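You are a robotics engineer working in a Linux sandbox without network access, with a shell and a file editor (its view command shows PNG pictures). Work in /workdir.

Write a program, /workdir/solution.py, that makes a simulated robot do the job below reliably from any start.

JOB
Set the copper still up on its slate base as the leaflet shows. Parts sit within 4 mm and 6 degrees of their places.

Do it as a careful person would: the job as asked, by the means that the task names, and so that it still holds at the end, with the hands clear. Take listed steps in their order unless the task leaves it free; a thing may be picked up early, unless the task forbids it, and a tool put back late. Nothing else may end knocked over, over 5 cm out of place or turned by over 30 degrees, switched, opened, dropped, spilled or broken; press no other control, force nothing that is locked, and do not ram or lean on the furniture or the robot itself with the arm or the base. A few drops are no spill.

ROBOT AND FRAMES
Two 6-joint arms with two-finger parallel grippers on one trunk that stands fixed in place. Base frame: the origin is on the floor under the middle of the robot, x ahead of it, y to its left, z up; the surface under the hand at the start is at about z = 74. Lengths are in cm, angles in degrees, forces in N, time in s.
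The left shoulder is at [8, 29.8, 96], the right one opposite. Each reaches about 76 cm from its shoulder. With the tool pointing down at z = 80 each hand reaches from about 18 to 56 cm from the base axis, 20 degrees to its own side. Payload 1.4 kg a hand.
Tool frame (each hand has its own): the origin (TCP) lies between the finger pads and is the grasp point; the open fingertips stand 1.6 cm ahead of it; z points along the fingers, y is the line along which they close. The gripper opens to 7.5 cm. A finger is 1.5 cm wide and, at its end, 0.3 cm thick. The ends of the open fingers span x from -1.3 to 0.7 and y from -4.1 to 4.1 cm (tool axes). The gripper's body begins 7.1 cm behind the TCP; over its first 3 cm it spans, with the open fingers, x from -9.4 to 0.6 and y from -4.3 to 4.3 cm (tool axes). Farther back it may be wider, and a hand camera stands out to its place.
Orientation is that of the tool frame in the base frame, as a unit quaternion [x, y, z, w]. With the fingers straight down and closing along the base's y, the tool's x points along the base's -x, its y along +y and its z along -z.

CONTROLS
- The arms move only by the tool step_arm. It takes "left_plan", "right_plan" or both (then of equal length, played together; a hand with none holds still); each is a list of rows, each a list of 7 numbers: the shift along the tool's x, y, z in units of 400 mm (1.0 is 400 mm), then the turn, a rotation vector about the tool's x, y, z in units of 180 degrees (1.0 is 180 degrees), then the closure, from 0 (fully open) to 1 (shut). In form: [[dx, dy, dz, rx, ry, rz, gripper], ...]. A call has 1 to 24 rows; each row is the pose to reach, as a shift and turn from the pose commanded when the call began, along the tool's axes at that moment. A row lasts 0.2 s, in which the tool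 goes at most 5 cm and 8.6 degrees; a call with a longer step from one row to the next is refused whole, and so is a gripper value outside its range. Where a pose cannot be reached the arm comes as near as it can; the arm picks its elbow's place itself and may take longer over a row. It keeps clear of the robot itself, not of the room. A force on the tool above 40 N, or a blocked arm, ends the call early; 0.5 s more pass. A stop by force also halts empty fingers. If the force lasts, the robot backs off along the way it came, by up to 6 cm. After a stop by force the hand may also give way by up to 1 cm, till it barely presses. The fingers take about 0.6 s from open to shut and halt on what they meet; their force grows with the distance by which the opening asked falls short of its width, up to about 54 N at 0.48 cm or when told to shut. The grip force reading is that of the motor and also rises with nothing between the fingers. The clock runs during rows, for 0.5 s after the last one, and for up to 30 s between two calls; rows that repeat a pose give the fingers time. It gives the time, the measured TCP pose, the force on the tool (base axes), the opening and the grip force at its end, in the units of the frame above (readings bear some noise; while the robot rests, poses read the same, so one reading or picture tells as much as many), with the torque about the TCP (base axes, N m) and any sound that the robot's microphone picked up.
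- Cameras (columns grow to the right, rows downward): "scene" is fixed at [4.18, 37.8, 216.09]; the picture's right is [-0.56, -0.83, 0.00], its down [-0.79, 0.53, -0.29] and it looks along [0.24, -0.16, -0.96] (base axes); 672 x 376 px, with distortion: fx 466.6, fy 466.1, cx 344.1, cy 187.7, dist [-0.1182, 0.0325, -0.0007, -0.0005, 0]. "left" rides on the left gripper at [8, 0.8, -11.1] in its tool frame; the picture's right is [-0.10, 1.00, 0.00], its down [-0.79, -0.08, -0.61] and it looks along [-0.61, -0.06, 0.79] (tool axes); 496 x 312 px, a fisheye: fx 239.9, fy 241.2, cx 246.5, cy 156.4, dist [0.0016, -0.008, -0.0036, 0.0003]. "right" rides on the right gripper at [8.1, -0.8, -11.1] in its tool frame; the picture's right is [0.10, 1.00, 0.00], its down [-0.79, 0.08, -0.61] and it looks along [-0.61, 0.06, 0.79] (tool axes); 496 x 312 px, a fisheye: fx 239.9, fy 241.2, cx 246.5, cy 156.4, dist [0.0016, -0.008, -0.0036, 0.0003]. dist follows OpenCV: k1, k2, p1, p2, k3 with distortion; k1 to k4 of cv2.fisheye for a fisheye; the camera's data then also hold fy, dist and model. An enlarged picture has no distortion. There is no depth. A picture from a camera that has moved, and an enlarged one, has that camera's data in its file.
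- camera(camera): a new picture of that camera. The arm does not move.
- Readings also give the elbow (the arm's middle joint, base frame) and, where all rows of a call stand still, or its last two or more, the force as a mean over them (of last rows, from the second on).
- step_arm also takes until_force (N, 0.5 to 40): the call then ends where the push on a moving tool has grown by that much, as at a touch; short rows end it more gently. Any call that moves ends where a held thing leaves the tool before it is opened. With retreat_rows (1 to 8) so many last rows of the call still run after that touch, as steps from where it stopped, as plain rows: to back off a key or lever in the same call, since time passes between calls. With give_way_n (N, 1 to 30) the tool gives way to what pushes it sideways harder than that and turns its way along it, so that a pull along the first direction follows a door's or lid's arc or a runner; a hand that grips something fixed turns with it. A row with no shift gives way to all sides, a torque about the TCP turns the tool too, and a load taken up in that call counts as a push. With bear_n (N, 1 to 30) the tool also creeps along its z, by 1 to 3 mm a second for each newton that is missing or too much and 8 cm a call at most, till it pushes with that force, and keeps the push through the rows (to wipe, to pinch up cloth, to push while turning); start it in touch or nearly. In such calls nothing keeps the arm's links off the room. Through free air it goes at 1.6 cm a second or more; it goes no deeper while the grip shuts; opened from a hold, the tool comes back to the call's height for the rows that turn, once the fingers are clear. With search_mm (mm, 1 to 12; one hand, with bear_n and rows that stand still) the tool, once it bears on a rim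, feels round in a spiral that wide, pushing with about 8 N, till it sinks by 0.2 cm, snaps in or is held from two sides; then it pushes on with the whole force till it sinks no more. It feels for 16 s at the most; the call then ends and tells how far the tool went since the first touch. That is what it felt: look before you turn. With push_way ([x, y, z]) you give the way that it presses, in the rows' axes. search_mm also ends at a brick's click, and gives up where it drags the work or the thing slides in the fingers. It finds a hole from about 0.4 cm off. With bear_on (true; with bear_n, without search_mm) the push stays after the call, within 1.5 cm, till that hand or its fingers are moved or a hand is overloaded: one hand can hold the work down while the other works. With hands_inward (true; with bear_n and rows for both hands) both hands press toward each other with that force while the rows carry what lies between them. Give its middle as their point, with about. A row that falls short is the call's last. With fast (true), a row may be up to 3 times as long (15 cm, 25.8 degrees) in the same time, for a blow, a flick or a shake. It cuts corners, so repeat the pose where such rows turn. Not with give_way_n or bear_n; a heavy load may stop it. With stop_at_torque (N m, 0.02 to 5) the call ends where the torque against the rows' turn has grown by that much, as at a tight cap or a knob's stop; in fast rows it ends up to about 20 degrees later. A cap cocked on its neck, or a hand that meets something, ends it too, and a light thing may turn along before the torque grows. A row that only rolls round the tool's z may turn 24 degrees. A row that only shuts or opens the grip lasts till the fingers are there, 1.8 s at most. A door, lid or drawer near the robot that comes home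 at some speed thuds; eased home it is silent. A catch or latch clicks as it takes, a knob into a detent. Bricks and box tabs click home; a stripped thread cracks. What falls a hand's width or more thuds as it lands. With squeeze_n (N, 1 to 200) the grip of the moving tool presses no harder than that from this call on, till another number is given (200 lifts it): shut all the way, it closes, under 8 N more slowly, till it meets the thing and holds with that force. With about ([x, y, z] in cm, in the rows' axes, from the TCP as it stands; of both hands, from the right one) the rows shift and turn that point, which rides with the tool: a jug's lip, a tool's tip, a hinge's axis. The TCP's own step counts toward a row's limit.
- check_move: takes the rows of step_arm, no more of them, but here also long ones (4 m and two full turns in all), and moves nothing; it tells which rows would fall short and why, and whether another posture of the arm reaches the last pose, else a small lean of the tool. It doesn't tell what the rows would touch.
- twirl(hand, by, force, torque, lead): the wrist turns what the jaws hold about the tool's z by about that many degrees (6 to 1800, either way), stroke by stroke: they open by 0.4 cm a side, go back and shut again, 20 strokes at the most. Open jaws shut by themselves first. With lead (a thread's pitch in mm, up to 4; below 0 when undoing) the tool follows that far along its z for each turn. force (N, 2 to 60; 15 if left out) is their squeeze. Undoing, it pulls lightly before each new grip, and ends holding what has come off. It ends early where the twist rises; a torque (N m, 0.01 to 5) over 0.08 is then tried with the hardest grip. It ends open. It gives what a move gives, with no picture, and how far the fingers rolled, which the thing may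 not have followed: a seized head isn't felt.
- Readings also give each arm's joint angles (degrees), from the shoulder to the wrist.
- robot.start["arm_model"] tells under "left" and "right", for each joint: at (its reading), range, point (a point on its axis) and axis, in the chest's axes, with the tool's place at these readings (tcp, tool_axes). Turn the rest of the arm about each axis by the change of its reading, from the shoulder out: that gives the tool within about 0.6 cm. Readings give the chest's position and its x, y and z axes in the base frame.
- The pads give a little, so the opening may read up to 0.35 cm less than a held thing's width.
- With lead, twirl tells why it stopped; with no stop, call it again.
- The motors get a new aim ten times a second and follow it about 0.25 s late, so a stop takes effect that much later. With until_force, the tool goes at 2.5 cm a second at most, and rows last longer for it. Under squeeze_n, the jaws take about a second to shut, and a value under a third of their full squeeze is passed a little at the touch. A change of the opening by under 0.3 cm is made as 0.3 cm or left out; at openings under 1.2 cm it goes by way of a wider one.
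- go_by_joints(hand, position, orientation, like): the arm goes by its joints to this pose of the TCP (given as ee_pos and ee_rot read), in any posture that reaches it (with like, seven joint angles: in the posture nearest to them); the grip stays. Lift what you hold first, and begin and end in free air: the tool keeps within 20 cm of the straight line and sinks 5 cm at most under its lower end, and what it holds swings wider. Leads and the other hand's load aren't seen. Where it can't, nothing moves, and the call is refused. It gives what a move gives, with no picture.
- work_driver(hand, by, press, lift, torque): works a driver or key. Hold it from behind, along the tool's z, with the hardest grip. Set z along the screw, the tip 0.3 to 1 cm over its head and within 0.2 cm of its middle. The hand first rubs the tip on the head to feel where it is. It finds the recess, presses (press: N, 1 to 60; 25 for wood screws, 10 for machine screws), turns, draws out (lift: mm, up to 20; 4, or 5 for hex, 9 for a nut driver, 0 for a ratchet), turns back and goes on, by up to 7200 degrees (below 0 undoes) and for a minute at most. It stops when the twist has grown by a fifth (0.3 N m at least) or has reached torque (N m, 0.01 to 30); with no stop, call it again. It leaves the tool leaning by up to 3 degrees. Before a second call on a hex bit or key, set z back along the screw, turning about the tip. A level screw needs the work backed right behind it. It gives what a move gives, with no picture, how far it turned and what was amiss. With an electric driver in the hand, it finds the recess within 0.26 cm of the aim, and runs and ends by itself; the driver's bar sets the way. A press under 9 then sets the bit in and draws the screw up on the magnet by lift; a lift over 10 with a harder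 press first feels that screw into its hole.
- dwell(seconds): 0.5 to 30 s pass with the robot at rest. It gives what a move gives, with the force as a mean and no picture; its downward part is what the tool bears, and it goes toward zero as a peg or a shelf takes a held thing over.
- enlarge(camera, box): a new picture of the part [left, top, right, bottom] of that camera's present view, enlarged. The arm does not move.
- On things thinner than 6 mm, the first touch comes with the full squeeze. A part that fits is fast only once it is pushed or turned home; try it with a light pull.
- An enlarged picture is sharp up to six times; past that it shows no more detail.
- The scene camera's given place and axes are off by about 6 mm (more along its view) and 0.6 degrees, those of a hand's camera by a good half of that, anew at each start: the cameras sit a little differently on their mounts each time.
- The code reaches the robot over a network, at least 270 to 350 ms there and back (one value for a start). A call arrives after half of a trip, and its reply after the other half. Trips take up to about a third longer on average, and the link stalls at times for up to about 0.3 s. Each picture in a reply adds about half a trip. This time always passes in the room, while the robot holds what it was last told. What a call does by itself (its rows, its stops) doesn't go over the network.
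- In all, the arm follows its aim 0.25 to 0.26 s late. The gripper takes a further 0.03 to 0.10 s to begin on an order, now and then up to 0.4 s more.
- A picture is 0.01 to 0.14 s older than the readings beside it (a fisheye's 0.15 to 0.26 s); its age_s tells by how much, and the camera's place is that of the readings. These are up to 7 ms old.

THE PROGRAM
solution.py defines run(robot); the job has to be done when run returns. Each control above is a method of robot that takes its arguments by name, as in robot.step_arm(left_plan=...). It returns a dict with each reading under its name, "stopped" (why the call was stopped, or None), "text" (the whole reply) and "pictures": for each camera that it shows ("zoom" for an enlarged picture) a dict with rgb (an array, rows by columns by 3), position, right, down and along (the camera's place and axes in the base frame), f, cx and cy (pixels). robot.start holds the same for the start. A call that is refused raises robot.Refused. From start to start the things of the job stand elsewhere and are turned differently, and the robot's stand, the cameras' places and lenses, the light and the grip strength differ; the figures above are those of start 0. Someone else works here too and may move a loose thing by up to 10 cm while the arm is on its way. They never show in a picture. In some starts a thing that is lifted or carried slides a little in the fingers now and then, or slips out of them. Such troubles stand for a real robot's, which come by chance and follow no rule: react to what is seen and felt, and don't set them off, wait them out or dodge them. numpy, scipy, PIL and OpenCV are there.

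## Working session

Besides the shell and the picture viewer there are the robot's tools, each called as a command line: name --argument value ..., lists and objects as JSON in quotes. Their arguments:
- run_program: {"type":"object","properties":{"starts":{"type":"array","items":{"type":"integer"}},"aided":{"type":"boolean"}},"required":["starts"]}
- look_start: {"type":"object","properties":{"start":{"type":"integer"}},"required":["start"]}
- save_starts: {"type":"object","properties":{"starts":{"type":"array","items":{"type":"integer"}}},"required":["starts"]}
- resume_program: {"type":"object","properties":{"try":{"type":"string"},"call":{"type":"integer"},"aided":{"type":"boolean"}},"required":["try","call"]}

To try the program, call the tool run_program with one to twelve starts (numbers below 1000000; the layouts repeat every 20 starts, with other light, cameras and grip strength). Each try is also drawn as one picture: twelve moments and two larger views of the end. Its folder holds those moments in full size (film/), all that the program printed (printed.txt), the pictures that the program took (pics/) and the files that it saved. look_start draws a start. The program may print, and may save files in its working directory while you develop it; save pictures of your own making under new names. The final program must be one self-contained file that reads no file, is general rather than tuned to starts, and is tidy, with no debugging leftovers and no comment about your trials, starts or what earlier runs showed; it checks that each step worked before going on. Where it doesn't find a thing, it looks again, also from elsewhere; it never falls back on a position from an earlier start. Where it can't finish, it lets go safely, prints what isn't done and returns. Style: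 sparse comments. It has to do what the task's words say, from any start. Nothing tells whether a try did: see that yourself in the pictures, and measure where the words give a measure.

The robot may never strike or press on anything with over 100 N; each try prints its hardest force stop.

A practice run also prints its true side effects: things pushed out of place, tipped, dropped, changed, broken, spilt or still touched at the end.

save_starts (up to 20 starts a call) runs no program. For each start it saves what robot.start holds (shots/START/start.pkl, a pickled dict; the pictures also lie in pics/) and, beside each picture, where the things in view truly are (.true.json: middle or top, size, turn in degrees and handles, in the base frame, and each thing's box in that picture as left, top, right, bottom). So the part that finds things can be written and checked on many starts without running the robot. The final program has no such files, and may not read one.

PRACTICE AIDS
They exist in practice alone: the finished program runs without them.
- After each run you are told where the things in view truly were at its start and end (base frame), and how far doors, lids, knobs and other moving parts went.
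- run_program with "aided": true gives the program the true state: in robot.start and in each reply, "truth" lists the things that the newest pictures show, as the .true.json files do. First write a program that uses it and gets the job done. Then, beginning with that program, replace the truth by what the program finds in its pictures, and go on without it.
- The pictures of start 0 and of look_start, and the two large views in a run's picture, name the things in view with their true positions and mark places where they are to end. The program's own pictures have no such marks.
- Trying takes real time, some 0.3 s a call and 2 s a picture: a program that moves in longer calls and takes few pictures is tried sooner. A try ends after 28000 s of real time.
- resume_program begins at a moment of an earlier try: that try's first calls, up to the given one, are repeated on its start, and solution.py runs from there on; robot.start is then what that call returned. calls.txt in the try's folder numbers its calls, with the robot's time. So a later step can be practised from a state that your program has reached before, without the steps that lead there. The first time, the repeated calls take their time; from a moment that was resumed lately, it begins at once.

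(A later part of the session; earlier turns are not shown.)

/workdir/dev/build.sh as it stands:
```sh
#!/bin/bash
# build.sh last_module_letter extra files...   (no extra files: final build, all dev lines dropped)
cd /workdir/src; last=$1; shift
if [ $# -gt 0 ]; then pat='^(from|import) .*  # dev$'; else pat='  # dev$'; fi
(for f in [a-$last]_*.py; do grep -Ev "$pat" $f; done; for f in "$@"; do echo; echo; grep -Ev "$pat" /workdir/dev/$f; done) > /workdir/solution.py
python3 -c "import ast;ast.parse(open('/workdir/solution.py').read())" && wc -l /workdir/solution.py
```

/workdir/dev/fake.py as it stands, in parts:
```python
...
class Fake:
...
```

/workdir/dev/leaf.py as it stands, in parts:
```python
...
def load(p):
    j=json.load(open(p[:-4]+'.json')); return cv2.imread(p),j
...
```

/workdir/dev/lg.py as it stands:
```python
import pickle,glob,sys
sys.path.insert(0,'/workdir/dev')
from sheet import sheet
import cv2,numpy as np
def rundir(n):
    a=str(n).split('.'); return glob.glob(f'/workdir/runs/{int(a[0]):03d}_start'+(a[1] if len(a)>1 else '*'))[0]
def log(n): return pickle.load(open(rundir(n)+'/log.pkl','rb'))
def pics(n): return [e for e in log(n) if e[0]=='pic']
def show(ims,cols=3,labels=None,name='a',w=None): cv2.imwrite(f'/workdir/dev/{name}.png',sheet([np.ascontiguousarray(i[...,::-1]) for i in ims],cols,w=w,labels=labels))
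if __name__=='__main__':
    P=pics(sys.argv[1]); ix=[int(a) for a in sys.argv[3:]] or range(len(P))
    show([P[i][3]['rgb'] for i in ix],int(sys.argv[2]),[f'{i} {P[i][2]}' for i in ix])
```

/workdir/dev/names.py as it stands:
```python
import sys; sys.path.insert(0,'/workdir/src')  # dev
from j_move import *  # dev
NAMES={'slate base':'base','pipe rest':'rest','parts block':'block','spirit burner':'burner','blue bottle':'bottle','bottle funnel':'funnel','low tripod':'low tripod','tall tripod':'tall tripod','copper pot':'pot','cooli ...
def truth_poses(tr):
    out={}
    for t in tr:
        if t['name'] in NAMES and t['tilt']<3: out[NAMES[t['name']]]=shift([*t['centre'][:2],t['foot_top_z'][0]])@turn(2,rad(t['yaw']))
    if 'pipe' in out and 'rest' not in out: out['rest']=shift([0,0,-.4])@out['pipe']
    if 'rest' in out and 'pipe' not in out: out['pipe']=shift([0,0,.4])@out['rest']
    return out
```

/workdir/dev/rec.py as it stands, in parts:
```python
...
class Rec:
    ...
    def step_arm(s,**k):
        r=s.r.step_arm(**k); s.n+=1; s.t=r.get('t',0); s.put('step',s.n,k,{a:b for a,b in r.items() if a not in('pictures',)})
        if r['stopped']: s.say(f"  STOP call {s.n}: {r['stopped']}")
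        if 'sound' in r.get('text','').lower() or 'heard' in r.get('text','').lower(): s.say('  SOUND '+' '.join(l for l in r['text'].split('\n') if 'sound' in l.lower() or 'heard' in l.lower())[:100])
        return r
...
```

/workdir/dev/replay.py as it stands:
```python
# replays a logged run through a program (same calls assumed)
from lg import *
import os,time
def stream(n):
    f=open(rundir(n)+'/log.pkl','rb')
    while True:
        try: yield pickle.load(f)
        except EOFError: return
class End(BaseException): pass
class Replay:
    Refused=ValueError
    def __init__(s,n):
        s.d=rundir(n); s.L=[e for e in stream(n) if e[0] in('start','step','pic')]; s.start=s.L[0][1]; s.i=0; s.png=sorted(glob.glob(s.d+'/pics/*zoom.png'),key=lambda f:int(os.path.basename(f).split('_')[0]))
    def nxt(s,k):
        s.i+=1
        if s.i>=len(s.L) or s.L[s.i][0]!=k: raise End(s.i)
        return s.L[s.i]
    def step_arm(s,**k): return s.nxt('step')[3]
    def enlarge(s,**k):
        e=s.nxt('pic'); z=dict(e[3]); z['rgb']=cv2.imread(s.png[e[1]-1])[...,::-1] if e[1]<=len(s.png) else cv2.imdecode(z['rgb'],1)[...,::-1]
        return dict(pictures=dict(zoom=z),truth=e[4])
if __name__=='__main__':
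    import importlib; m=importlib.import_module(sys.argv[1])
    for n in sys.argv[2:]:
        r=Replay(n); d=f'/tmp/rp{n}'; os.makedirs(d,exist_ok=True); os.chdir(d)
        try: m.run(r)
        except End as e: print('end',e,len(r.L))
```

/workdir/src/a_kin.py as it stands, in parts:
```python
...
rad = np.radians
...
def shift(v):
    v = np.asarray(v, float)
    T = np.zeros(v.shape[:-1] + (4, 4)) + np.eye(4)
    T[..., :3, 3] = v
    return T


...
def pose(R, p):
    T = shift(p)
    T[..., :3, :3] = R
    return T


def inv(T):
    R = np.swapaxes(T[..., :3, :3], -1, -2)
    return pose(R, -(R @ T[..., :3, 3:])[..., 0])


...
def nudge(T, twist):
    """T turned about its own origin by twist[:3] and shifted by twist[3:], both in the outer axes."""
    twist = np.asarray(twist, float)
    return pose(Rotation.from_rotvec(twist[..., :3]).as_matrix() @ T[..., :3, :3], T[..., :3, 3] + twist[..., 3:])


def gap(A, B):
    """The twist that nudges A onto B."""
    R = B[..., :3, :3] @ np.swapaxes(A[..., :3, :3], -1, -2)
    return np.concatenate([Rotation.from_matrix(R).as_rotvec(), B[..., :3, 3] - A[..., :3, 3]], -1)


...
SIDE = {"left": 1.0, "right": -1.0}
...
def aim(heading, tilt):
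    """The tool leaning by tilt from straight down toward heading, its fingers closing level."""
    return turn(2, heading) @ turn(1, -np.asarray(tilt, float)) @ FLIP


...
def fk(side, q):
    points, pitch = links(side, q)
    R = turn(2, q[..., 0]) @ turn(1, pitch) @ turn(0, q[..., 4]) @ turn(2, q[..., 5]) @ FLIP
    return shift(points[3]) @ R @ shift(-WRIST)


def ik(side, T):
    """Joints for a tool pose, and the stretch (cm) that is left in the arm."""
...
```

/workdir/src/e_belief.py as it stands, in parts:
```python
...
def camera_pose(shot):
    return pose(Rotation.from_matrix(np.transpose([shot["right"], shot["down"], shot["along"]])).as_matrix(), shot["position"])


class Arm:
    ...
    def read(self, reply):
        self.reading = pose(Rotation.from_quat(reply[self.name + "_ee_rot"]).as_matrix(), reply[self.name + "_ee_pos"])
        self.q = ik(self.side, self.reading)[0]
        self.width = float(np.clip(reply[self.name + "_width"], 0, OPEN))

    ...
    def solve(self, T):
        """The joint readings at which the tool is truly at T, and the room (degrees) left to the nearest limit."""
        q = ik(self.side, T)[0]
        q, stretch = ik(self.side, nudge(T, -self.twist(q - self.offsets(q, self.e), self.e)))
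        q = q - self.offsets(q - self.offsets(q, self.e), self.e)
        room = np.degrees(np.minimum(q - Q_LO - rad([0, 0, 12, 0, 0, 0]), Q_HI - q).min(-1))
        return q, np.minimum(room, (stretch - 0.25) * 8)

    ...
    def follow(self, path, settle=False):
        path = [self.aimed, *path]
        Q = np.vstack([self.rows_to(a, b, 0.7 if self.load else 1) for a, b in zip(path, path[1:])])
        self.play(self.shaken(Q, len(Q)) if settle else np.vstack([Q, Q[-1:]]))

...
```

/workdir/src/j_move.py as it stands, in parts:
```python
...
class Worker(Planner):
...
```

View /workdir/dev/a.png

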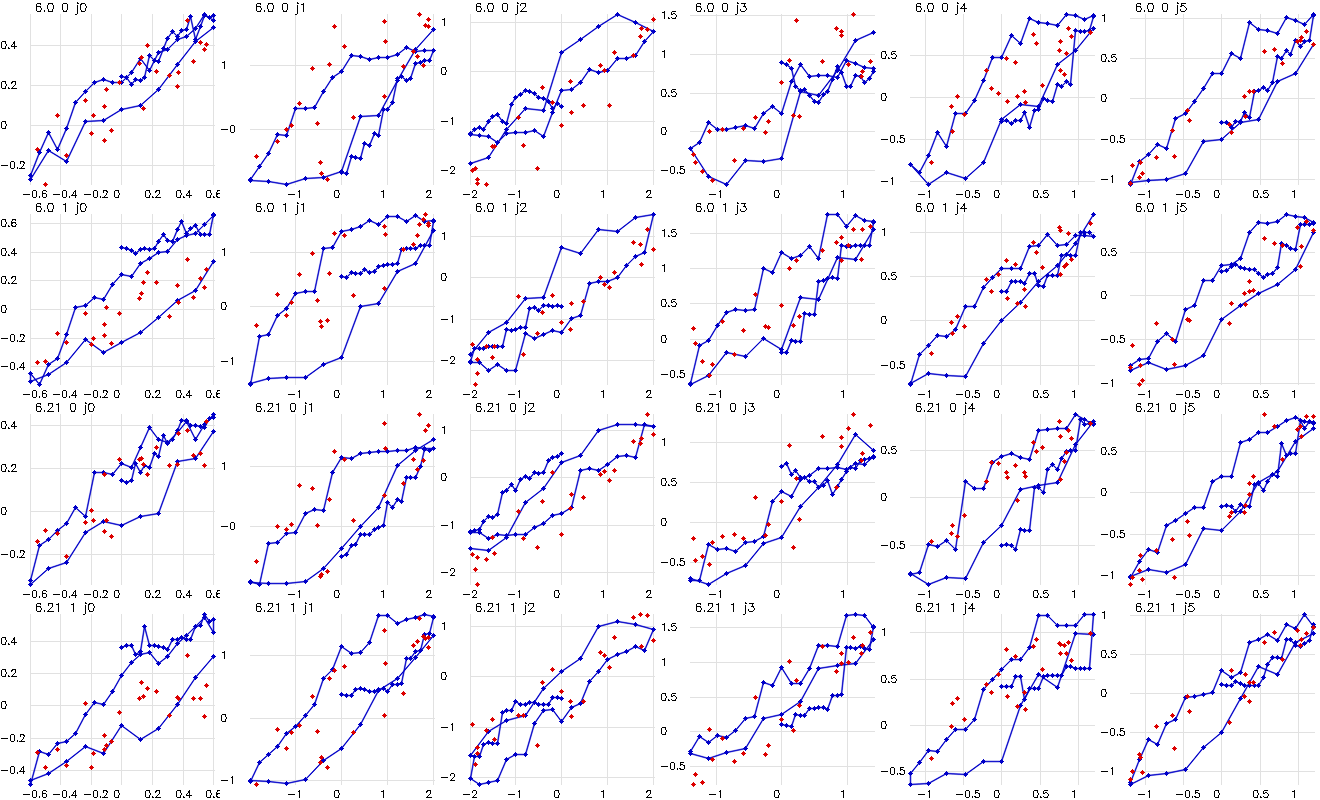

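```bash
cd /workdir/dev; cat > t.py <<'EOF'
import pickle,numpy as np,glob
np.set_printoptions(precision=2,suppress=True,linewidth=200)
for f in glob.glob('../runs/012*/out.pkl'):
    O=pickle.load(open(f,'rb')); print(f)
    for k in dict.fromkeys((o[0],o[1]) for o in O):
        e=np.array([o[2] for o in O if (o[0],o[1])==k]); q=np.array([o[3] for o in O if (o[0],o[1])==k])
        print(k,'mean',e.mean(0),'sd',e.std(0),'q',q.std(0))
EOF
python3 t.py; python3 - <<'EOF'
import sys; sys.path.insert(0,'/workdir/dev')
from replay import *
for e in stream('14.7'):
    if e[0]=='step' and e[1]==66: print(e[3])
EOF
```

```text
../runs/012_start42/out.pkl
('left', (0, 2, 2)) mean [-0.19  0.04 -0.22] sd [0.27 0.21 0.29] q [0.29 0.75 0.63 0.51 0.19 0.25]
('left', (0.7, 6, 2)) mean [-0.07  0.06 -0.05] sd [0.07 0.11 0.22] q [0.13 0.34 0.25 0.19 0.09 0.07]
('left', (1.0, 6, 2)) mean [-0.06  0.05 -0.13] sd [0.08 0.1  0.17] q [0.12 0.31 0.35 0.17 0.09 0.09]
('left', (1.4, 6, 2)) mean [-0.08 -0.02 -0.1 ] sd [0.1  0.11 0.2 ] q [0.1  0.19 0.39 0.25 0.09 0.07]
('left', (2, 8, 2)) mean [-0.08 -0.03 -0.13] sd [0.05 0.08 0.08] q [0.09 0.18 0.29 0.23 0.09 0.09]
('left', (1.0, 8, 4)) mean [-0.05  0.01 -0.13] sd [0.06 0.06 0.07] q [0.08 0.07 0.14 0.15 0.12 0.1 ]
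('left', (1.3, 12, 4)) mean [-0.09  0.04 -0.1 ] sd [0.07 0.03 0.08] q [0.04 0.15 0.23 0.17 0.12 0.1 ]
('right', (0, 2, 2)) mean [ 0.05 -0.11  0.15] sd [0.19 0.12 0.27] q [0.2  0.52 0.57 0.36 0.07 0.24]
('right', (0.7, 6, 2)) mean [ 0.02 -0.03 -0.02] sd [0.1  0.05 0.21] q [0.1  0.32 0.15 0.11 0.06 0.1 ]
('right', (1.0, 6, 2)) mean [-0.01 -0.01 -0.08] sd [0.06 0.06 0.1 ] q [0.07 0.21 0.15 0.12 0.08 0.07]
('right', (1.4, 6, 2)) mean [-0.05 -0.05 -0.06] sd [0.1  0.07 0.1 ] q [0.13 0.16 0.26 0.16 0.1  0.07]
('right', (2, 8, 2)) mean [-0.03 -0.05 -0.04] sd [0.05 0.07 0.08] q [0.11 0.13 0.17 0.2  0.09 0.11]
('right', (1.0, 8, 4)) mean [ 0.   -0.07 -0.05] sd [0.05 0.07 0.1 ] q [0.08 0.13 0.18 0.17 0.1  0.12]
('right', (1.3, 12, 4)) mean [-0.   -0.07 -0.06] sd [0.05 0.06 0.1 ] q [0.06 0.13 0.21 0.12 0.06 0.07]
../runs/012_start21/out.pkl
('left', (0, 2, 2)) mean [-0.12 -0.06 -0.11] sd [0.23 0.16 0.28] q [0.22 0.66 0.5  0.53 0.2  0.24]
('left', (0.7, 6, 2)) mean [-0.11  0.01 -0.02] sd [0.07 0.1  0.24] q [0.13 0.35 0.3  0.22 0.11 0.06]
('left', (1.0, 6, 2)) mean [-0.11  0.01 -0.14] sd [0.12 0.1  0.19] q [0.11 0.33 0.33 0.14 0.11 0.11]
('left', (1.4, 6, 2)) mean [-0.11 -0.06 -0.15] sd [0.09 0.1  0.11] q [0.11 0.16 0.26 0.16 0.08 0.1 ]
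('left', (2, 8, 2)) mean [-0.11 -0.03 -0.16] sd [0.05 0.08 0.08] q [0.08 0.16 0.32 0.27 0.06 0.1 ]
('left', (1.0, 8, 4)) mean [-0.1  -0.03 -0.19] sd [0.07 0.07 0.06] q [0.09 0.14 0.21 0.14 0.09 0.1 ]
('left', (1.3, 12, 4)) mean [-0.08 -0.04 -0.15] sd [0.04 0.07 0.07] q [0.1  0.08 0.1  0.11 0.09 0.09]
('right', (0, 2, 2)) mean [-0.06 -0.04  0.14] sd [0.2  0.12 0.26] q [0.21 0.61 0.57 0.31 0.09 0.25]
('right', (0.7, 6, 2)) mean [-0.01  0.   -0.09] sd [0.07 0.05 0.16] q [0.1  0.33 0.19 0.17 0.1  0.09]
('right', (1.0, 6, 2)) mean [-0.06 -0.05 -0.05] sd [0.07 0.07 0.13] q [0.09 0.25 0.22 0.19 0.07 0.04]
('right', (1.4, 6, 2)) mean [-0.07 -0.07 -0.08] sd [0.07 0.06 0.1 ] q [0.06 0.19 0.18 0.1  0.1  0.1 ]
('right', (2, 8, 2)) mean [-0.04 -0.05 -0.08] sd [0.04 0.04 0.04] q [0.06 0.12 0.13 0.15 0.08 0.07]
('right', (1.0, 8, 4)) mean [-0.04 -0.06 -0.07] sd [0.06 0.06 0.1 ] q [0.09 0.12 0.15 0.12 0.11 0.08]
('right', (1.3, 12, 4)) mean [ 0.02 -0.07 -0.04] sd [0.06 0.04 0.11] q [0.07 0.18 0.19 0.17 0.06 0.08]
```

```bash
cd /workdir/dev; cat > t.py <<'EOF'
from replay import *
from names import *
np.set_printoptions(precision=3,suppress=True,linewidth=200)
S=[e for e in stream('14.7') if e[0] in('start','step','pic')]
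st=S[0][1]; print([e[3] for e in S if e[0]=='step'][40])
rd=lambda r,h:pose(Rotation.from_quat(r[h+'_ee_rot']).as_matrix(),r[h+'_ee_pos'])
for h in SIDE:
    m=inv(rd(st,h))@camera_pose(st['pictures'][h]); A=[]
    for a,b in zip(S,S[1:]):
        if a[0]=='step' and b[0]=='pic' and b[2]['camera']==h:
            T=rd(a[3],h); C=camera_pose(b[3])@inv(m); ja=np.array(a[3][h+'_joint angles'])[[0,1,3,4,5,6]]
            A.append(np.r_[np.degrees(ik(SIDE[h],T)[0]),np.degrees(ik(SIDE[h],C)[0]),ja,gap(T,C)*[57,57,57,1,1,1]])
    A=np.array(A); print(h,len(A)); print(A[:3,:18])
    print('read-cam',(A[:,:6]-A[:,6:12]).mean(0),(A[:,:6]-A[:,6:12]).std(0)); print('gap',A[:,18:].mean(0),A[:,18:].std(0))
    for j in range(6):
        for k in (0,6):
            c=np.polyfit(A[:,12+j],A[:,k+j],1); print(j,c,(np.polyval(c,A[:,12+j])-A[:,k+j]).std().round(3),end='   ')
        print()
EOF
python3 t.py
```

```text
{'stopped': None, 'text': "t: 140.8\nleft_ee_pos: [50.34, 8.57, 83.91]\nleft_ee_rot: [0.391, 0.865, -0.143, 0.279]\nleft_contact_force: [-2.8, 0.8, -0.6]\nleft_torque: [-0.04, 0.0, -0.05]\nleft_width: 5.49\nleft_grasp_force: 0.1\nleft_joint angles: [22.0, 35.1, 0.0, 95.8, 16.2, 73.0, -21.6]\nleft_elbow: [21.91, 23.57, 117.61]\nright_ee_pos: [26.87, -49.21, 104.44]\nright_ee_rot: [0.354, 0.924, -0.063, 0.132]\nright_contact_force: [-0.3, 0.0, -0.5]\nright_torque: [-0.01, 0.02, 0.01]\nright_width: 7.5\nright_grasp_force: 0.1\nright_joint angles: [-41.9, -1.7, 0.0, 90.9, 74.0, 91.2, -0.2]\nright_elbow: [6.89, -30.8, 122.42]\nleft joints allow a turn about the tool's z of: [90.0, -140.0]\nchest position: [0.01, 0.0, 96.0]\nchest axes: [[1.0, 0.0, 0.0], [0.0, 1.0, 0.0], [0.0, 0.0, 1.0]]", 't': 140.8, 'left_ee_pos': [50.34, 8.57, 83.91], 'left_ee_rot': [0.391, 0.865, -0.143, 0.279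], 'left_contact_force': [-2.8, 0.8, -0.6], 'left_torque': [-0.04, 0.0, -0.05], 'left_width': 5.49, 'left_grasp_force': 0.1, 'left_joint angles': [22.0, 35.1, 0.0, 95.8, 16.2, 73.0, -21.6], 'left_elbow': [21.91, 23.57, 117.61], 'right_ee_pos': [26.87, -49.21, 104.44], 'right_ee_rot': [0.354, 0.924, -0.063, 0.132], 'right_contact_force': [-0.3, 0.0, -0.5], 'right_torque': [-0.01, 0.02, 0.01], 'right_width': 7.5, 'right_grasp_force': 0.1, 'right_joint angles': [-41.9, -1.7, 0.0, 90.9, 74.0, 91.2, -0.2], 'right_elbow': [6.89, -30.8, 122.42], "left joints allow a turn about the tool's z of": [90.0, -140.0], 'chest position': [0.01, 0.0, 96.0], 'chest axes': [[1.0, 0.0, 0.0], [0.0, 1.0, 0.0], [0.0, 0.0, 1.0]], 'truth': [{'name': 'slate base', 'centre': [52.9, 2.6, 75.2], 'size': [26.0, 12.0, 2.5], 'yaw': -71.0, 'tilt': 0, 'foot_top_z': [74.0, 76.5]}, {'name': 'spirit burner', 'centre': [50.8, 8.8, 77.6], 'size': [3.6, 3.6, 3.6], 'yaw': 0.0, 'tilt': 0, 'foot_top_z': [75.8, 79.4]}, {'name': 'low tripod', 'centre': [57.3, 54.4, 76.7], 'size': [5.9, 5.9, 5.4], 'yaw': -23.0, 'tilt': 0, 'foot_top_z': [74.0, 79.4]}, {'name': 'copper pot', 'centre': [63.4, 31.8, 77.3], 'size': [8.6, 8.6, 6.6], 'yaw': 121.0, 'tilt': 0, 'foot_top_z': [74.0, 80.6]}, {'name': 'steam plate', 'centre': [47.9, 27.9, 75.3], 'size': [4.9, 4.9, 2.7], 'yaw': 84.0, 'tilt': 0, 'foot_top_z': [74.0, 76.7]}, {'name': 'copper column', 'centre': [32.1, 40.1, 76.9], 'size': [5.7, 5.7, 5.8], 'yaw': 52.0, 'tilt': 0, 'foot_top_z': [74.0, 79.8]}, {'name': 'lavender basket', 'centre': [34.4, 20.5, 76.2], 'size': [4.9, 4.9, 4.5], 'yaw': -87.0, 'tilt': 0, 'foot_top_z': [74.0, 78.5]}, {'name': 'copper dome', 'centre': [42.3, 42.8, 76.9], 'size': [5.9, 5.9, 5.8], 'yaw': -158.0, 'tilt': 0, 'foot_top_z': [74.0, 79.8]}, {'name': 'blue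 bottle', 'centre': [29.4, -11.9, 76.7], 'size': [3.2, 3.2, 5.5], 'yaw': -73.0, 'tilt': 0, 'foot_top_z': [74.0, 79.5]}, {'name': 'bottle funnel', 'centre': [42.3, -15.8, 75.6], 'size': [3.7, 3.7, 3.3], 'yaw': -118.0, 'tilt': 0, 'foot_top_z': [74.0, 77.3]}, {'name': 'tall tripod', 'centre': [52.5, -26.2, 78.9], 'size': [5.9, 5.9, 9.8], 'yaw': 123.0, 'tilt': 0, 'foot_top_z': [74.0, 83.8]}, {'name': 'cooling bucket', 'centre': [69.8, -21.3, 77.5], 'size': [5.7, 5.7, 7.0], 'yaw': 44.0, 'tilt': 0, 'foot_top_z': [74.0, 81.0]}, {'name': 'cooling coil', 'centre': [36.7, -42.3, 78.9], 'size': [4.7, 4.7, 9.8], 'yaw': 166.0, 'tilt': 0, 'foot_top_z': [74.0, 83.8]}, {'name': 'swan-neck pipe', 'centre': [34.5, 1.4, 78.0], 'size': [14.7, 1.7, 7.2], 'yaw': -86.0, 'tilt': 0, 'foot_top_z': [74.4, 81.6]}, {'name': 'dial thermometer', 'centre': [70.1, -11.4, 75.3], 'size': [3.2, 3.2, 2.7], 'yaw': 114.0, 'tilt': 0, 'foot_top_z': [74.0, 76.7]}, {'name': 'pipe rest', 'centre': [34.5, 1.4, 76.3], 'size': [17.0, 4.4, 4.7], 'yaw': -86.0, 'tilt': 0, 'foot_top_z': [74.0, 78.7]}]}
left 158
[[ 43.048  -2.542  92.072  71.344   0.846   2.031  43.183  -2.49   91.954  71.47    0.747   1.853 -43.1    -2.5    92.     71.4    90.8     2.   ]
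 [-29.591  14.801  69.392  77.609   0.141   0.595 -29.61   14.775  69.352  77.642   0.064   0.509  29.5    14.7    69.5    77.5    90.      0.5  ]
 [-31.694  25.824  64.102  72.891   0.82   10.36  -31.702  25.946  63.88   73.058   0.748  10.379  31.7    25.9    64.     73.     90.7    10.4  ]]
read-cam [ 0.03   0.021  0.053 -0.086 -0.005  0.034] [0.068 0.093 0.146 0.113 0.063 0.071]
gap [ 0.026  0.012 -0.055 -0.02  -0.019  0.032] [0.046 0.045 0.055 0.026 0.043 0.018]
0 [-1.    -0.006] 0.037   0 [-1.    -0.026] 0.064   
1 [ 1.    -0.012] 0.057   1 [ 1.001 -0.05 ] 0.087   
2 [ 1.    -0.022] 0.1   2 [ 1.003 -0.339] 0.109   
3 [ 1.    -0.003] 0.096   3 [1.001 0.05 ] 0.08   
4 [  1.    -89.962] 0.063   4 [  0.999 -89.871] 0.038   
5 [1.    0.003] 0.062   5 [ 0.999 -0.039] 0.043   
right 127
[[-43.599  -2.99   92.409  71.576  -0.842  -2.322 -43.861  -3.15   92.545  71.601  -0.786  -2.196 -43.6    -3.     92.4    71.6    90.9     2.4  ]
 [ 31.671  31.481  47.119  81.386   3.023   8.716  31.712  31.37   47.353  81.304   2.999   8.646  31.7    31.5    47.1    81.4    87.     -8.7  ]
 [ 31.259  33.928  50.883  76.744   4.476  14.853  31.241  33.753  51.231  76.538   4.504  14.798  31.2    33.9    51.     76.7    85.5   -14.9  ]]
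read-cam [-0.014  0.231 -0.388  0.183  0.     0.12 ] [0.063 0.095 0.176 0.132 0.062 0.079]
gap [ 0.062  0.004 -0.08  -0.087 -0.016  0.002] [0.049 0.045 0.056 0.037 0.04  0.019]
0 [0.999 0.01 ] 0.041   0 [ 1.001 -0.021] 0.065   
1 [1.    0.002] 0.052   1 [ 0.999 -0.172] 0.084   
2 [ 1.001 -0.075] 0.093   2 [0.997 0.64 ] 0.141   
3 [ 1.001 -0.009] 0.091   3 [ 1.001 -0.201] 0.094   
4 [-1.    90.005] 0.062   4 [-1.001 90.059] 0.032   
5 [-1.     0.009] 0.055   5 [-0.999 -0.107] 0.057   
```

```bash
cd /workdir/dev; cat > t.py <<'EOF'
from replay import *
from names import *
np.set_printoptions(precision=3,suppress=True,linewidth=200)
for n in ('14.7','14.2'):
  S=[e for e in stream(n) if e[0] in('start','step','pic')]
  st=S[0][1]
  rd=lambda r,h:pose(Rotation.from_quat(r[h+'_ee_rot']).as_matrix(),r[h+'_ee_pos'])
  def qj(r,h):
    a=rad(r[h+'_joint angles']); s=SIDE[h]; return np.array([-s*a[0],a[1],a[3],a[4],s*(a[5]-np.pi/2),s*a[6]])
  def fuse(r,h):
    q=qj(r,h); T=fk(SIDE[h],q); J=gap(T,fk(SIDE[h],q+1e-4*np.eye(6))).T/1e-4; R=np.diag([rad(.04)]*3+[.01]*3)**2; P=rad(.035)**2
    return q+P*J.T@np.linalg.solve(P*J@J.T+R,gap(T,rd(r,h)))
  for h in SIDE:
    A=[(a[3],camera_pose(b[3])) for a,b in zip(S,S[1:]) if a[0]=='step' and b[0]=='pic' and b[2]['camera']==h]
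    g=np.array([gap(fk(SIDE[h],qj(r,h)),rd(r,h)) for r,C in A])*[57,57,57,1,1,1]; print(h,'joint vs pose',g.mean(0),g.std(0),np.array([r['chest position'] for r,C in A]).std(0))
    for nm,f in (('pose',lambda r:rd(r,h)),('joint',lambda r:fk(SIDE[h],qj(r,h))),('fuse',lambda r:fk(SIDE[h],fuse(r,h)))):
        M=np.array([inv(f(r))@C for r,C in A]); m=nudge(M[0],gap(M[0],M).mean(0)); g=np.array([gap(f(r),C@inv(m)) for r,C in A])*[57,57,57,1,1,1]
        print('  ',nm,g.std(0),'start',gap(m,inv(f(st))@camera_pose(st['pictures'][h]))*[57,57,57,1,1,1])
  for a,b in zip(S,S[1:]):
    if a[0]==b[0]=='pic' and a[2]['camera']==b[2]['camera']: print('still',gap(camera_pose(a[3]),camera_pose(b[3]))*[57,57,57,1,1,1])
EOF
python3 t.py
```

```text
left joint vs pose [ 0.005 -0.001  0.002  0.002 -0.    -0.001] [0.056 0.06  0.062 0.023 0.027 0.027] [0.001 0.    0.   ]
   pose [0.044 0.046 0.055 0.028 0.038 0.018] start [-0.025 -0.025 -0.05   0.036 -0.002  0.02 ]
   joint [0.037 0.048 0.045 0.031 0.041 0.029] start [ 0.022 -0.032 -0.065  0.058  0.017 -0.002]
   fuse [0.026 0.028 0.035 0.027 0.037 0.017] start [ 0.021 -0.029 -0.042  0.041  0.013  0.013]
right joint vs pose [ 0.003 -0.007  0.008  0.007  0.002  0.006] [0.052 0.057 0.06  0.022 0.03  0.03 ] [0. 0. 0.]
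   pose [0.047 0.044 0.055 0.038 0.051 0.022] start [-0.005  0.023 -0.099 -0.063 -0.022  0.046]
   joint [0.034 0.05  0.054 0.044 0.059 0.036] start [-0.064 -0.002 -0.038 -0.034 -0.002  0.053]
   fuse [0.026 0.028 0.038 0.039 0.05  0.022] start [-0.03  -0.015 -0.059 -0.047 -0.017  0.055]
still [ 0.004 -0.005  0.002  0.     0.     0.01 ]
still [0.    0.    0.002 0.    0.    0.   ]
left joint vs pose [ 0.004 -0.     0.001  0.002 -0.    -0.003] [0.051 0.065 0.063 0.026 0.027 0.026] [0.001 0.    0.   ]
   pose [0.05  0.053 0.057 0.031 0.027 0.024] start [ 0.09  -0.063 -0.026  0.021  0.006  0.017]
   joint [0.047 0.055 0.057 0.039 0.034 0.033] start [ 0.011 -0.06  -0.103  0.001  0.     0.016]
   fuse [0.04  0.037 0.045 0.031 0.026 0.024] start [ 0.049 -0.057 -0.049  0.017 -0.005  0.012]
right joint vs pose [-0.006  0.002  0.001 -0.003  0.001  0.001] [0.055 0.064 0.062 0.025 0.027 0.03 ] [0. 0. 0.]
   pose [0.048 0.052 0.053 0.035 0.047 0.024] start [-0.019  0.043  0.001 -0.052 -0.045  0.07 ]
   joint [0.046 0.051 0.044 0.04  0.053 0.035] start [-0.036 -0.011  0.003 -0.046 -0.022  0.077]
   fuse [0.035 0.03  0.03  0.034 0.047 0.023] start [-0.016  0.018  0.014 -0.046 -0.037  0.076]
still [-0.    -0.003  0.     0.     0.     0.   ]
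still [-0.     0.    -0.002  0.     0.     0.   ]
still [ 0.003 -0.    -0.001  0.     0.     0.   ]
```

```bash
cd /workdir/dev; sed -i 's/^        print(.  .,nm,g.std(0),.*/        P=np.array([C[:3,3] for r,C in A]); k=norm(np.diff(P,axis=0),axis=1)<1.5; print("  ",nm,np.diff(g,axis=0)[k].std(0)\/2**.5)/' t.py; python3 t.py | grep -v still
```

```text
left joint vs pose [ 0.005 -0.001  0.002  0.002 -0.    -0.001] [0.056 0.06  0.062 0.023 0.027 0.027] [0.001 0.    0.   ]
   pose [0.043 0.045 0.054 0.019 0.028 0.018]
   joint [0.036 0.046 0.044 0.025 0.029 0.028]
   fuse [0.025 0.027 0.032 0.018 0.026 0.017]
right joint vs pose [ 0.003 -0.007  0.008  0.007  0.002  0.006] [0.052 0.057 0.06  0.022 0.03  0.03 ] [0. 0. 0.]
   pose [0.048 0.044 0.056 0.022 0.035 0.022]
   joint [0.035 0.044 0.058 0.031 0.051 0.037]
   fuse [0.026 0.028 0.042 0.021 0.035 0.021]
left joint vs pose [ 0.004 -0.     0.001  0.002 -0.    -0.003] [0.051 0.065 0.063 0.026 0.027 0.026] [0.001 0.    0.   ]
   pose [0.04  0.048 0.051 0.02  0.023 0.022]
   joint [0.042 0.063 0.051 0.029 0.036 0.034]
   fuse [0.029 0.036 0.035 0.019 0.022 0.021]
right joint vs pose [-0.006  0.002  0.001 -0.003  0.001  0.001] [0.055 0.064 0.062 0.025 0.027 0.03 ] [0. 0. 0.]
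   pose [0.045 0.045 0.05  0.017 0.026 0.014]
   joint [0.035 0.051 0.046 0.025 0.034 0.03 ]
   fuse [0.024 0.023 0.03  0.014 0.025 0.013]
```

```bash
cd /workdir/dev; cat > e8.py <<'EOF'
from rec import *  # dev
def qj(r,h):
    a=rad(r[h+'_joint angles']); s=SIDE[h]; return np.array([-s*a[0],a[1],a[3],a[4],s*(a[5]-np.pi/2),s*a[6]])
def fuse(r,h):
    q=qj(r,h); T=fk(SIDE[h],q); J=gap(T,fk(SIDE[h],q+1e-4*np.eye(6))).T/1e-4; R=np.diag([rad(.04)]*3+[.01]*3)**2; P=rad(.035)**2
    return q+P*J.T@np.linalg.solve(P*J@J.T+R,gap(T,pose(Rotation.from_quat(r[h+'_ee_rot']).as_matrix(),r[h+'_ee_pos'])))
def run(robot):
    b=Worker(robot); rng=np.random.default_rng(int(abs(robot.start['left_ee_pos'][0])*100)); out=[]
    A=rad([.3,1.1,-1,.7,.6,.6]); B=rad([.15,.65,.45,.4,.3,.3])
    def wave(kind,n,dq):
        k=np.arange(n)
        if kind=='ff': return np.outer(k<n-1,B*np.sign(dq))
        per,amp=kind; return np.outer(amp*np.where(k//(per//2)%2,1,-1)*np.minimum(1,k[::-1]/5.6),A)
    for a in b.arms: a.follow([a.solve(shift([27,50*a.side,105])@aim(.8*a.side,.35))[0]])
    for a in b.arms:
        h=a.name; st={}
        def send(Q):
            poses=fk(a.side,np.asarray(Q)); step=gap(np.eye(4),inv(a.command)@poses)
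            r=robot.step_arm(**{h+'_plan':np.column_stack([step[:,3:]/40,step[:,:3]/np.pi,np.zeros(len(step))]).tolist()})
            a.read(r); a.command=poses[-1]; st['q']=fuse(r,h); st['c']=Q[-1]; st['t']=r['t']
        for p,tilt in (([56,6*a.side,89],40),([45,4*a.side,97],35)):
            az=np.arctan2(p[1]-30*a.side,p[0]-6); T0=shift(p)@aim(az+rng.uniform(-.4,.4),rad(tilt)); q0=ik(a.side,T0)[0]
            a.follow([ik(a.side,shift([0,0,6])@T0)[0],q0],True); st['c']=q0; st['q']=a.q; res=[]
            def move(tag,d,kinds,nr):
                q=st['q']; T=fk(a.side,q); J=gap(T,fk(a.side,q+1e-4*np.eye(6))).T/1e-4; on=np.array([k is not None for k in kinds]); dq=np.zeros(6)
                if on.all(): dq=ik(a.side,d)[0]-q
                else:
                    W=np.array([.3,.3,.3,30,30,30 if on[1] else .1]); dq[on]=np.linalg.lstsq(W[:,None]*J[:,on],W*np.r_[0,0,0,d],rcond=None)[0]
                bias=np.mean(res,0) if res else np.zeros(6); c=np.where(on,q+dq-bias,st['c']); n=nr+7
                Q=st['c']+np.outer(np.minimum(np.arange(1,n+1)/nr,1),c-st['c'])
                if all(k in(None,'ff') for k in kinds): n=nr+3; Q=Q[:n]
                for j,k in enumerate(kinds):
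                    if k: Q[:,j]+=wave(k,n,dq)[:,j]
                c0=st['c']; send(Q)
                if on.all(): res.append(st['q']-c)
                out.append(dict(h=h,p=p,tag=tag,q0=q,want=q+dq,q=st['q'],c0=c0,rows=Q,az=az,err=fk(a.side,st['q'])[:3,3]-fk(a.side,q+dq)[:3,3],t=st['t']))
            D4,D2,D7=(4,1.),(2,2.),(4,.7); N=None
            H={'03d4':[D4,N,N,D4,N,N],'03d2':[D2,N,N,D2,N,N],'34d4':[N,N,N,D4,D4,N],'34d2':[N,N,N,D2,D2,N],'34ff':[N,N,N,'ff','ff',N],'03d7':[D7,N,N,D7,N,N]}
            V={'ffd4':[N,'ff',N,D4,N,N],'ffff':[N,'ff',N,'ff',N,N],'d4d4':[N,D4,N,D4,N,N],'d2d2':[N,D2,N,D2,N,N]}
            F={'Fd4':[D4]*6,'Fd2':[D2]*6,'Fd14':[(4,1.4)]*6,'Fd23':[(2,3.)]*6}
            for _ in range(3): move('init',T0,[D4]*6,1)
            hs=list(H)*4; vs=list(V)*3; fs=list(F)*3; rng.shuffle(hs); rng.shuffle(vs); rng.shuffle(fs)
            for i in range(12):
                move(fs[i],T0,F[fs[i]],3)
                for k in hs[2*i:2*i+2]: move(k,np.r_[rng.normal(0,.13,2),0],H[k],1)
                d=np.array([0,0,-1.2]); move(vs[i],d,V[vs[i]],5)
                pickle.dump(out,open('out.pkl','wb'))
        a.follow([ik(a.side,shift([0,0,6])@T0)[0],a.solve(shift([27,50*a.side,105])@aim(.8*a.side,.35))[0]])
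EOF
cat > t.py <<'EOF'
from fake import *
import os,e8
os.makedirs('/tmp/w',exist_ok=True); os.chdir('/tmp/w')
F=Fake.step_arm
def step(s,**k):
    r=F(s,**k)
    for h in SIDE:
        q=np.degrees(ik(SIDE[h],s.T[h])[0]); g=SIDE[h]; r[h+'_joint angles']=[-g*q[0],q[1],0,q[2],q[3],90+g*q[4],g*q[5]]
    r['t']=s.t; return r
Fake.step_arm=step
r=Fake(0); e8.run(r); print(r.n,r.t)
EOF
python3 t.py && ./build.sh j names.py rec.py e8.py
```

```text
Traceback (most recent call last):
  File "/workdir/dev/t.py", line 11, in <module>
    r=Fake(0); e8.run(r); print(r.n,r.t)
               ~~~~~~^^^
  File "/workdir/dev/e8.py", line 46, in run
    d=np.array([0,0,-1.2]); move(vs[i],d,V[vs[i]],5)
                            ~~~~^^^^^^^^^^^^^^^^^^^^
  File "/workdir/dev/e8.py", line 34, in move
    c0=st['c']; send(Q)
                ~~~~^^^
  File "/workdir/dev/e8.py", line 19, in send
    r=robot.step_arm(**{h+'_plan':np.column_stack([step[:,3:]/40,step[:,:3]/np.pi,np.zeros(len(step))]).tolist()})
  File "/workdir/dev/t.py", line 6, in step
    r=F(s,**k)
  File "/workdir/dev/fake.py", line 21, in step_arm
    assert norm(d[:,3:],axis=1).max()<5 and norm(d[:,:3],axis=1).max()<rad(8.6),d
           ^^^^^^^^^^^^^^^^^^^^^^^^^^^^^^^^^^^^^^^^^^^^^^^^^^^^^^^^^^^^^^^^^^^^
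AssertionError: [[-4.45217540e-03 -5.92936717e-02  3.73581873e-03 -1.94564317e+00
   7.30875643e-02 -1.15870574e+00]
 [ 9.63385804e-03  1.28302855e-01 -8.08376673e-03  4.40720175e+00
  -1.58348043e-01  2.73905108e+00]
 [-9.14751988e-03 -1.21825847e-01  7.67568055e-03 -4.10686514e+00
   1.59692193e-01 -2.35978994e+00]
 [ 9.63385804e-03  1.28302855e-01 -8.08376673e-03  4.43524779e+00
  -1.62528665e-01  2.70612160e+00]
 [-9.14751988e-03 -1.21825847e-01  7.67568055e-03 -4.13120193e+00
   1.63442359e-01 -2.32927202e+00]
 [ 9.39068896e-03  1.25064351e-01 -7.87972364e-03  4.29668905e+00
  -1.65021453e-01  2.50142903e+00]
 [-8.88761633e-03 -1.18364475e-01  7.45759559e-03 -4.07078443e+00
   1.57260236e-01 -2.35538985e+00]
 [ 7.54608934e-03  1.00498139e-01 -6.33192078e-03  3.44754861e+00
  -1.31137772e-01  2.02725337e+00]
 [-5.86918060e-03 -7.81652195e-02  4.92482727e-03 -2.69074628e+00
   1.04366120e-01 -1.55024223e+00]
 [ 4.19227186e-03  5.58322997e-02 -3.51773377e-03  1.91576145e+00
  -7.28838372e-02  1.12632759e+00]
 [-2.51536311e-03 -3.34993798e-02  2.11064026e-03 -1.15337277e+00
   4.47411246e-02 -6.64419898e-01]
 [ 8.38454371e-04  1.11664599e-02 -7.03546754e-04  3.83191438e-01
  -1.45792980e-02  2.25272007e-01]]
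```

```bash
cd /workdir/dev; sed -i "s/'d2d2':\[N,D2,N,D2,N,N\]/'d2d2':[N,(2,1.4),N,D2,N,N]/; s/'Fd23':\[(2,3.)\]\*6/'Fd21':[(2,1.4)]*6/" e8.py; python3 t.py && ./build.sh j names.py rec.py e8.py
```

```text
216 570.3999999999991
1397 /workdir/solution.py
```

run_program --starts '[0,21,42]' --aided true

```text
start 0: the program ran to its end; ended at 582 s after 216 calls; force stops 0; side effects: none; picture: runs/015_start0/film.png
truly, at the start (base frame, cm): slate base middle [53.5, 6.7, 75.2], turned 143.0 degrees; spirit burner middle [33.3, 41.5, 75.8], turned -35.0 degrees; low tripod middle [45.6, 34.0, 76.7], turned 91.0 degrees; copper pot middle [48.3, 55.9, 77.3], turned -78.0 degrees; steam plate middle [64.3, 28.6, 75.3], turned -153.0 degrees; copper column middle [36.1, 52.7, 76.9], turned 178.0 degrees; lavender basket middle [54.5, 29.1, 76.2], turned 83.0 degrees; copper dome middle [35.8, 30.5, 76.9], turned 87.0 degrees; blue bottle middle [54.1, -13.7, 76.7], turned 143.0 degrees; bottle funnel middle [44.2, -22.4, 75.6], turned 10.0 degrees; tall tripod middle [32.8, -39.9, 78.9], turned 75.0 degrees; cooling bucket middle [51.6, -27.7, 77.5], turned 74.0 degrees; cooling coil middle [29.8, -10.6, 78.9], turned 115.0 degrees; swan-neck pipe middle [34.3, 10.6, 78.0], turned -97.0 degrees; dial thermometer middle [52.3, -38.7, 75.3], turned -81.0 degrees; parts block middle [34.0, -25.0, 75.0], turned -90.0 degrees
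truly, at the end (base frame, cm): slate base middle [53.5, 6.7, 75.2], turned 143.0 degrees; spirit burner middle [33.3, 41.5, 75.8], turned -35.0 degrees; low tripod middle [45.6, 34.0, 76.7], turned 91.0 degrees; copper pot middle [48.3, 55.9, 77.3], turned -78.0 degrees; steam plate middle [64.3, 28.6, 75.3], turned -153.0 degrees; copper column middle [36.1, 52.7, 76.9], turned 178.0 degrees; lavender basket middle [54.5, 29.1, 76.2], turned 83.0 degrees; copper dome middle [35.8, 30.5, 76.9], turned 87.0 degrees; blue bottle middle [54.1, -13.7, 76.7], turned 143.0 degrees; bottle funnel middle [44.2, -22.4, 75.6], turned 10.0 degrees; tall tripod middle [32.8, -39.9, 78.9], turned 75.0 degrees; cooling bucket middle [51.6, -27.7, 77.5], turned 74.0 degrees; cooling coil middle [29.8, -10.6, 78.9], turned 115.0 degrees; swan-neck pipe middle [34.3, 10.6, 78.0], turned -97.0 degrees; dial thermometer middle [52.3, -38.7, 75.3], turned -81.0 degrees; parts block middle [34.0, -25.0, 75.0], turned -90.0 degrees

start 21: the program ran to its end; ended at 588 s after 216 calls; force stops 0; side effects: none; picture: runs/015_start21/film.png
truly, at the start (base frame, cm): slate base middle [58.5, 4.8, 75.2], turned -93.0 degrees; spirit burner middle [30.5, 43.3, 75.8], turned 124.0 degrees; low tripod middle [41.3, 39.4, 76.7], turned 119.0 degrees; copper pot middle [62.6, 25.8, 77.3], turned -82.0 degrees; steam plate middle [26.3, 16.9, 75.3], turned 150.0 degrees; copper column middle [57.6, 41.2, 76.9], turned -91.0 degrees; lavender basket middle [29.4, -9.6, 76.2], turned 123.0 degrees; copper dome middle [50.3, 58.3, 76.9], turned 22.0 degrees; blue bottle middle [51.9, -42.4, 76.7], turned -110.0 degrees; bottle funnel middle [45.1, -6.6, 75.6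], turned 84.0 degrees; tall tripod middle [54.0, -31.0, 78.9], turned -147.0 degrees; cooling bucket middle [54.5, -18.1, 77.5], turned -53.0 degrees; cooling coil middle [43.0, -32.7, 78.9], turned 68.0 degrees; swan-neck pipe middle [41.6, 7.3, 78.0], turned -105.0 degrees; dial thermometer middle [43.6, -13.2, 75.3], turned 155.0 degrees; parts block middle [34.0, -25.0, 75.0], turned -90.0 degrees
truly, at the end (base frame, cm): slate base middle [58.5, 4.8, 75.2], turned -93.0 degrees; spirit burner middle [30.5, 43.3, 75.8], turned 124.0 degrees; low tripod middle [41.3, 39.4, 76.7], turned 119.0 degrees; copper pot middle [62.6, 25.8, 77.3], turned -82.0 degrees; steam plate middle [26.3, 16.9, 75.3], turned 150.0 degrees; copper column middle [57.6, 41.2, 76.9], turned -91.0 degrees; lavender basket middle [29.4, -9.6, 76.2], turned 123.0 degrees; copper dome middle [50.3, 58.3, 76.9], turned 22.0 degrees; blue bottle middle [51.9, -42.4, 76.7], turned -110.0 degrees; bottle funnel middle [45.1, -6.6, 75.6], turned 84.0 degrees; tall tripod middle [54.0, -31.0, 78.9], turned -147.0 degrees; cooling bucket middle [54.5, -18.1, 77.5], turned -53.0 degrees; cooling coil middle [43.0, -32.7, 78.9], turned 68.0 degrees; swan-neck pipe middle [41.6, 7.3, 78.0], turned -105.0 degrees; dial thermometer middle [43.6, -13.2, 75.3], turned 155.0 degrees; parts block middle [34.0, -25.0, 75.0], turned -90.0 degrees

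start 42: the program ran to its end; ended at 579 s after 216 calls; force stops 0; side effects: none; picture: runs/015_start42/film.png
truly, at the start (base frame, cm): slate base middle [51.0, -6.7, 75.2], turned -92.0 degrees; spirit burner middle [31.1, 13.2, 75.8], turned 5.0 degrees; low tripod middle [34.2, 21.4, 76.7], turned -125.0 degrees; copper pot middle [42.3, 34.8, 77.3], turned 122.0 degrees; steam plate middle [46.2, 18.8, 75.3], turned -45.0 degrees; copper column middle [62.6, 28.3, 76.9], turned -56.0 degrees; lavender basket middle [53.6, 32.3, 76.2], turned 41.0 degrees; copper dome middle [28.4, 37.5, 76.9], turned 90.0 degrees; blue bottle middle [40.8, -6.1, 76.7], turned 152.0 degrees; bottle funnel middle [49.4, -48.0, 75.6], turned -174.0 degrees; tall tripod middle [46.0, -34.3, 78.9], turned 113.0 degrees; cooling bucket middle [61.7, -38.5, 77.5], turned -34.0 degrees; cooling coil middle [67.8, -14.0, 78.9], turned -67.0 degrees; swan-neck pipe middle [32.6, -3.0, 78.0], turned -91.0 degrees; dial thermometer middle [55.7, -25.7, 75.3], turned 30.0 degrees; pipe rest middle [32.6, -3.0, 76.3], turned -91.0 degrees
truly, at the end (base frame, cm): slate base middle [51.0, -6.7, 75.2], turned -92.0 degrees; spirit burner middle [31.1, 13.2, 75.8], turned 5.0 degrees; low tripod middle [34.2, 21.4, 76.7], turned -125.0 degrees; copper pot middle [42.3, 34.8, 77.3], turned 122.0 degrees; steam plate middle [46.2, 18.8, 75.3], turned -45.0 degrees; copper column middle [62.6, 28.3, 76.9], turned -56.0 degrees; lavender basket middle [53.6, 32.3, 76.2], turned 41.0 degrees; copper dome middle [28.4, 37.5, 76.9], turned 90.0 degrees; blue bottle middle [40.8, -6.1, 76.7], turned 152.0 degrees; bottle funnel middle [49.4, -48.0, 75.6],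 turned -174.0 degrees; tall tripod middle [46.0, -34.3, 78.9], turned 113.0 degrees; cooling bucket middle [61.7, -38.5, 77.5], turned -34.0 degrees; cooling coil middle [67.8, -14.0, 78.9], turned -67.0 degrees; swan-neck pipe middle [32.6, -3.0, 78.0], turned -91.0 degrees; dial thermometer middle [55.7, -25.7, 75.3], turned 30.0 degrees; parts block middle [34.0, -30.0, 75.0], turned -90.0 degrees
```

```bash
cd /workdir/dev; cat > t.py <<'EOF'
import pickle,numpy as np,glob
np.set_printoptions(precision=2,suppress=True,linewidth=200)
O=[o for f in glob.glob('../runs/015*/out.pkl') for o in pickle.load(open(f,'rb'))]
for k in sorted(set(o['tag'] for o in O)):
    oo=[o for o in O if o['tag']==k]
    e=np.array([[o['err'][0]*np.cos(o['az'])+o['err'][1]*np.sin(o['az']),-o['err'][0]*np.sin(o['az'])+o['err'][1]*np.cos(o['az']),o['err'][2]] for o in oo]); q=np.degrees([o['q']-o['want'] for o in oo])
    print(k.ljust(5),len(oo),'rtz mean',e.mean(0),'sd',e.std(0),'h90 %.2f'%np.percentile(np.hypot(*e.T[:2]),90),'q mean',q.mean(0),'sd',q.std(0))
EOF
python3 t.py
```

```text
03d2  48 rtz mean [ 0.01 -0.01  0.03] sd [0.07 0.05 0.06] h90 0.14 q mean [-0.02 -0.01 -0.04  0.02  0.01  0.  ] sd [0.07 0.03 0.1  0.14 0.07 0.06]
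03d4  48 rtz mean [ 0.   -0.    0.01] sd [0.07 0.06 0.05] h90 0.13 q mean [-0.01 -0.   -0.01  0.01  0.01 -0.01] sd [0.07 0.03 0.07 0.17 0.05 0.05]
03d7  48 rtz mean [ 0.01 -0.01  0.02] sd [0.07 0.07 0.06] h90 0.17 q mean [-0.01 -0.01 -0.02  0.   -0.   -0.  ] sd [0.08 0.03 0.1  0.19 0.07 0.06]
34d2  48 rtz mean [ 0.01 -0.01  0.01] sd [0.05 0.06 0.05] h90 0.12 q mean [-0.01 -0.01  0.   -0.02 -0.   -0.  ] sd [0.07 0.04 0.1  0.15 0.1  0.05]
34d4  48 rtz mean [ 0.02 -0.    0.03] sd [0.06 0.06 0.04] h90 0.13 q mean [ 0.   -0.   -0.04 -0.01 -0.02 -0.  ] sd [0.06 0.03 0.09 0.18 0.11 0.05]
34ff  48 rtz mean [0.01 0.01 0.01] sd [0.07 0.08 0.06] h90 0.15 q mean [ 0.   -0.    0.   -0.03  0.03  0.01] sd [0.08 0.02 0.1  0.18 0.14 0.04]
Fd14  36 rtz mean [-0.   -0.    0.05] sd [0.07 0.07 0.16] h90 0.14 q mean [ 0.01 -0.04 -0.04  0.06 -0.02 -0.  ] sd [0.08 0.18 0.24 0.16 0.15 0.09]
Fd2   36 rtz mean [-0.04  0.03 -0.1 ] sd [0.08 0.06 0.12] h90 0.16 q mean [ 0.05  0.05  0.07  0.01 -0.04 -0.05] sd [0.08 0.18 0.22 0.19 0.11 0.08]
Fd21  36 rtz mean [-0.03  0.01 -0.24] sd [0.07 0.07 0.13] h90 0.15 q mean [ 0.    0.24  0.05 -0.03  0.02 -0.  ] sd [0.08 0.13 0.2  0.16 0.1  0.09]
Fd4   36 rtz mean [-0.01  0.   -0.14] sd [0.07 0.05 0.15] h90 0.14 q mean [ 0.01  0.17 -0.03  0.04 -0.04  0.  ] sd [0.06 0.17 0.19 0.16 0.11 0.07]
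d2d2  36 rtz mean [0.02 0.   0.17] sd [0.09 0.07 0.16] h90 0.17 q mean [-0.   -0.19 -0.   -0.    0.01 -0.01] sd [0.09 0.19 0.22 0.19 0.08 0.05]
d4d4  36 rtz mean [0.04 0.   0.31] sd [0.07 0.04 0.16] h90 0.13 q mean [ 0.01 -0.34 -0.01 -0.03 -0.03 -0.01] sd [0.05 0.18 0.13 0.17 0.07 0.04]
ffd4  36 rtz mean [ 0.01 -0.    0.11] sd [0.07 0.05 0.15] h90 0.14 q mean [-0.   -0.12 -0.01  0.02 -0.01 -0.  ] sd [0.07 0.16 0.13 0.19 0.05 0.03]
ffff  36 rtz mean [0.02 0.02 0.27] sd [0.09 0.06 0.19] h90 0.16 q mean [ 0.02 -0.32  0.02 -0.01  0.   -0.  ] sd [0.07 0.2  0.09 0.19 0.07 0.04]
init  36 rtz mean [-0.02 -0.01 -0.03] sd [0.09 0.06 0.12] h90 0.16 q mean [-0.01  0.02  0.    0.03 -0.   -0.  ] sd [0.08 0.14 0.28 0.25 0.17 0.15]
```

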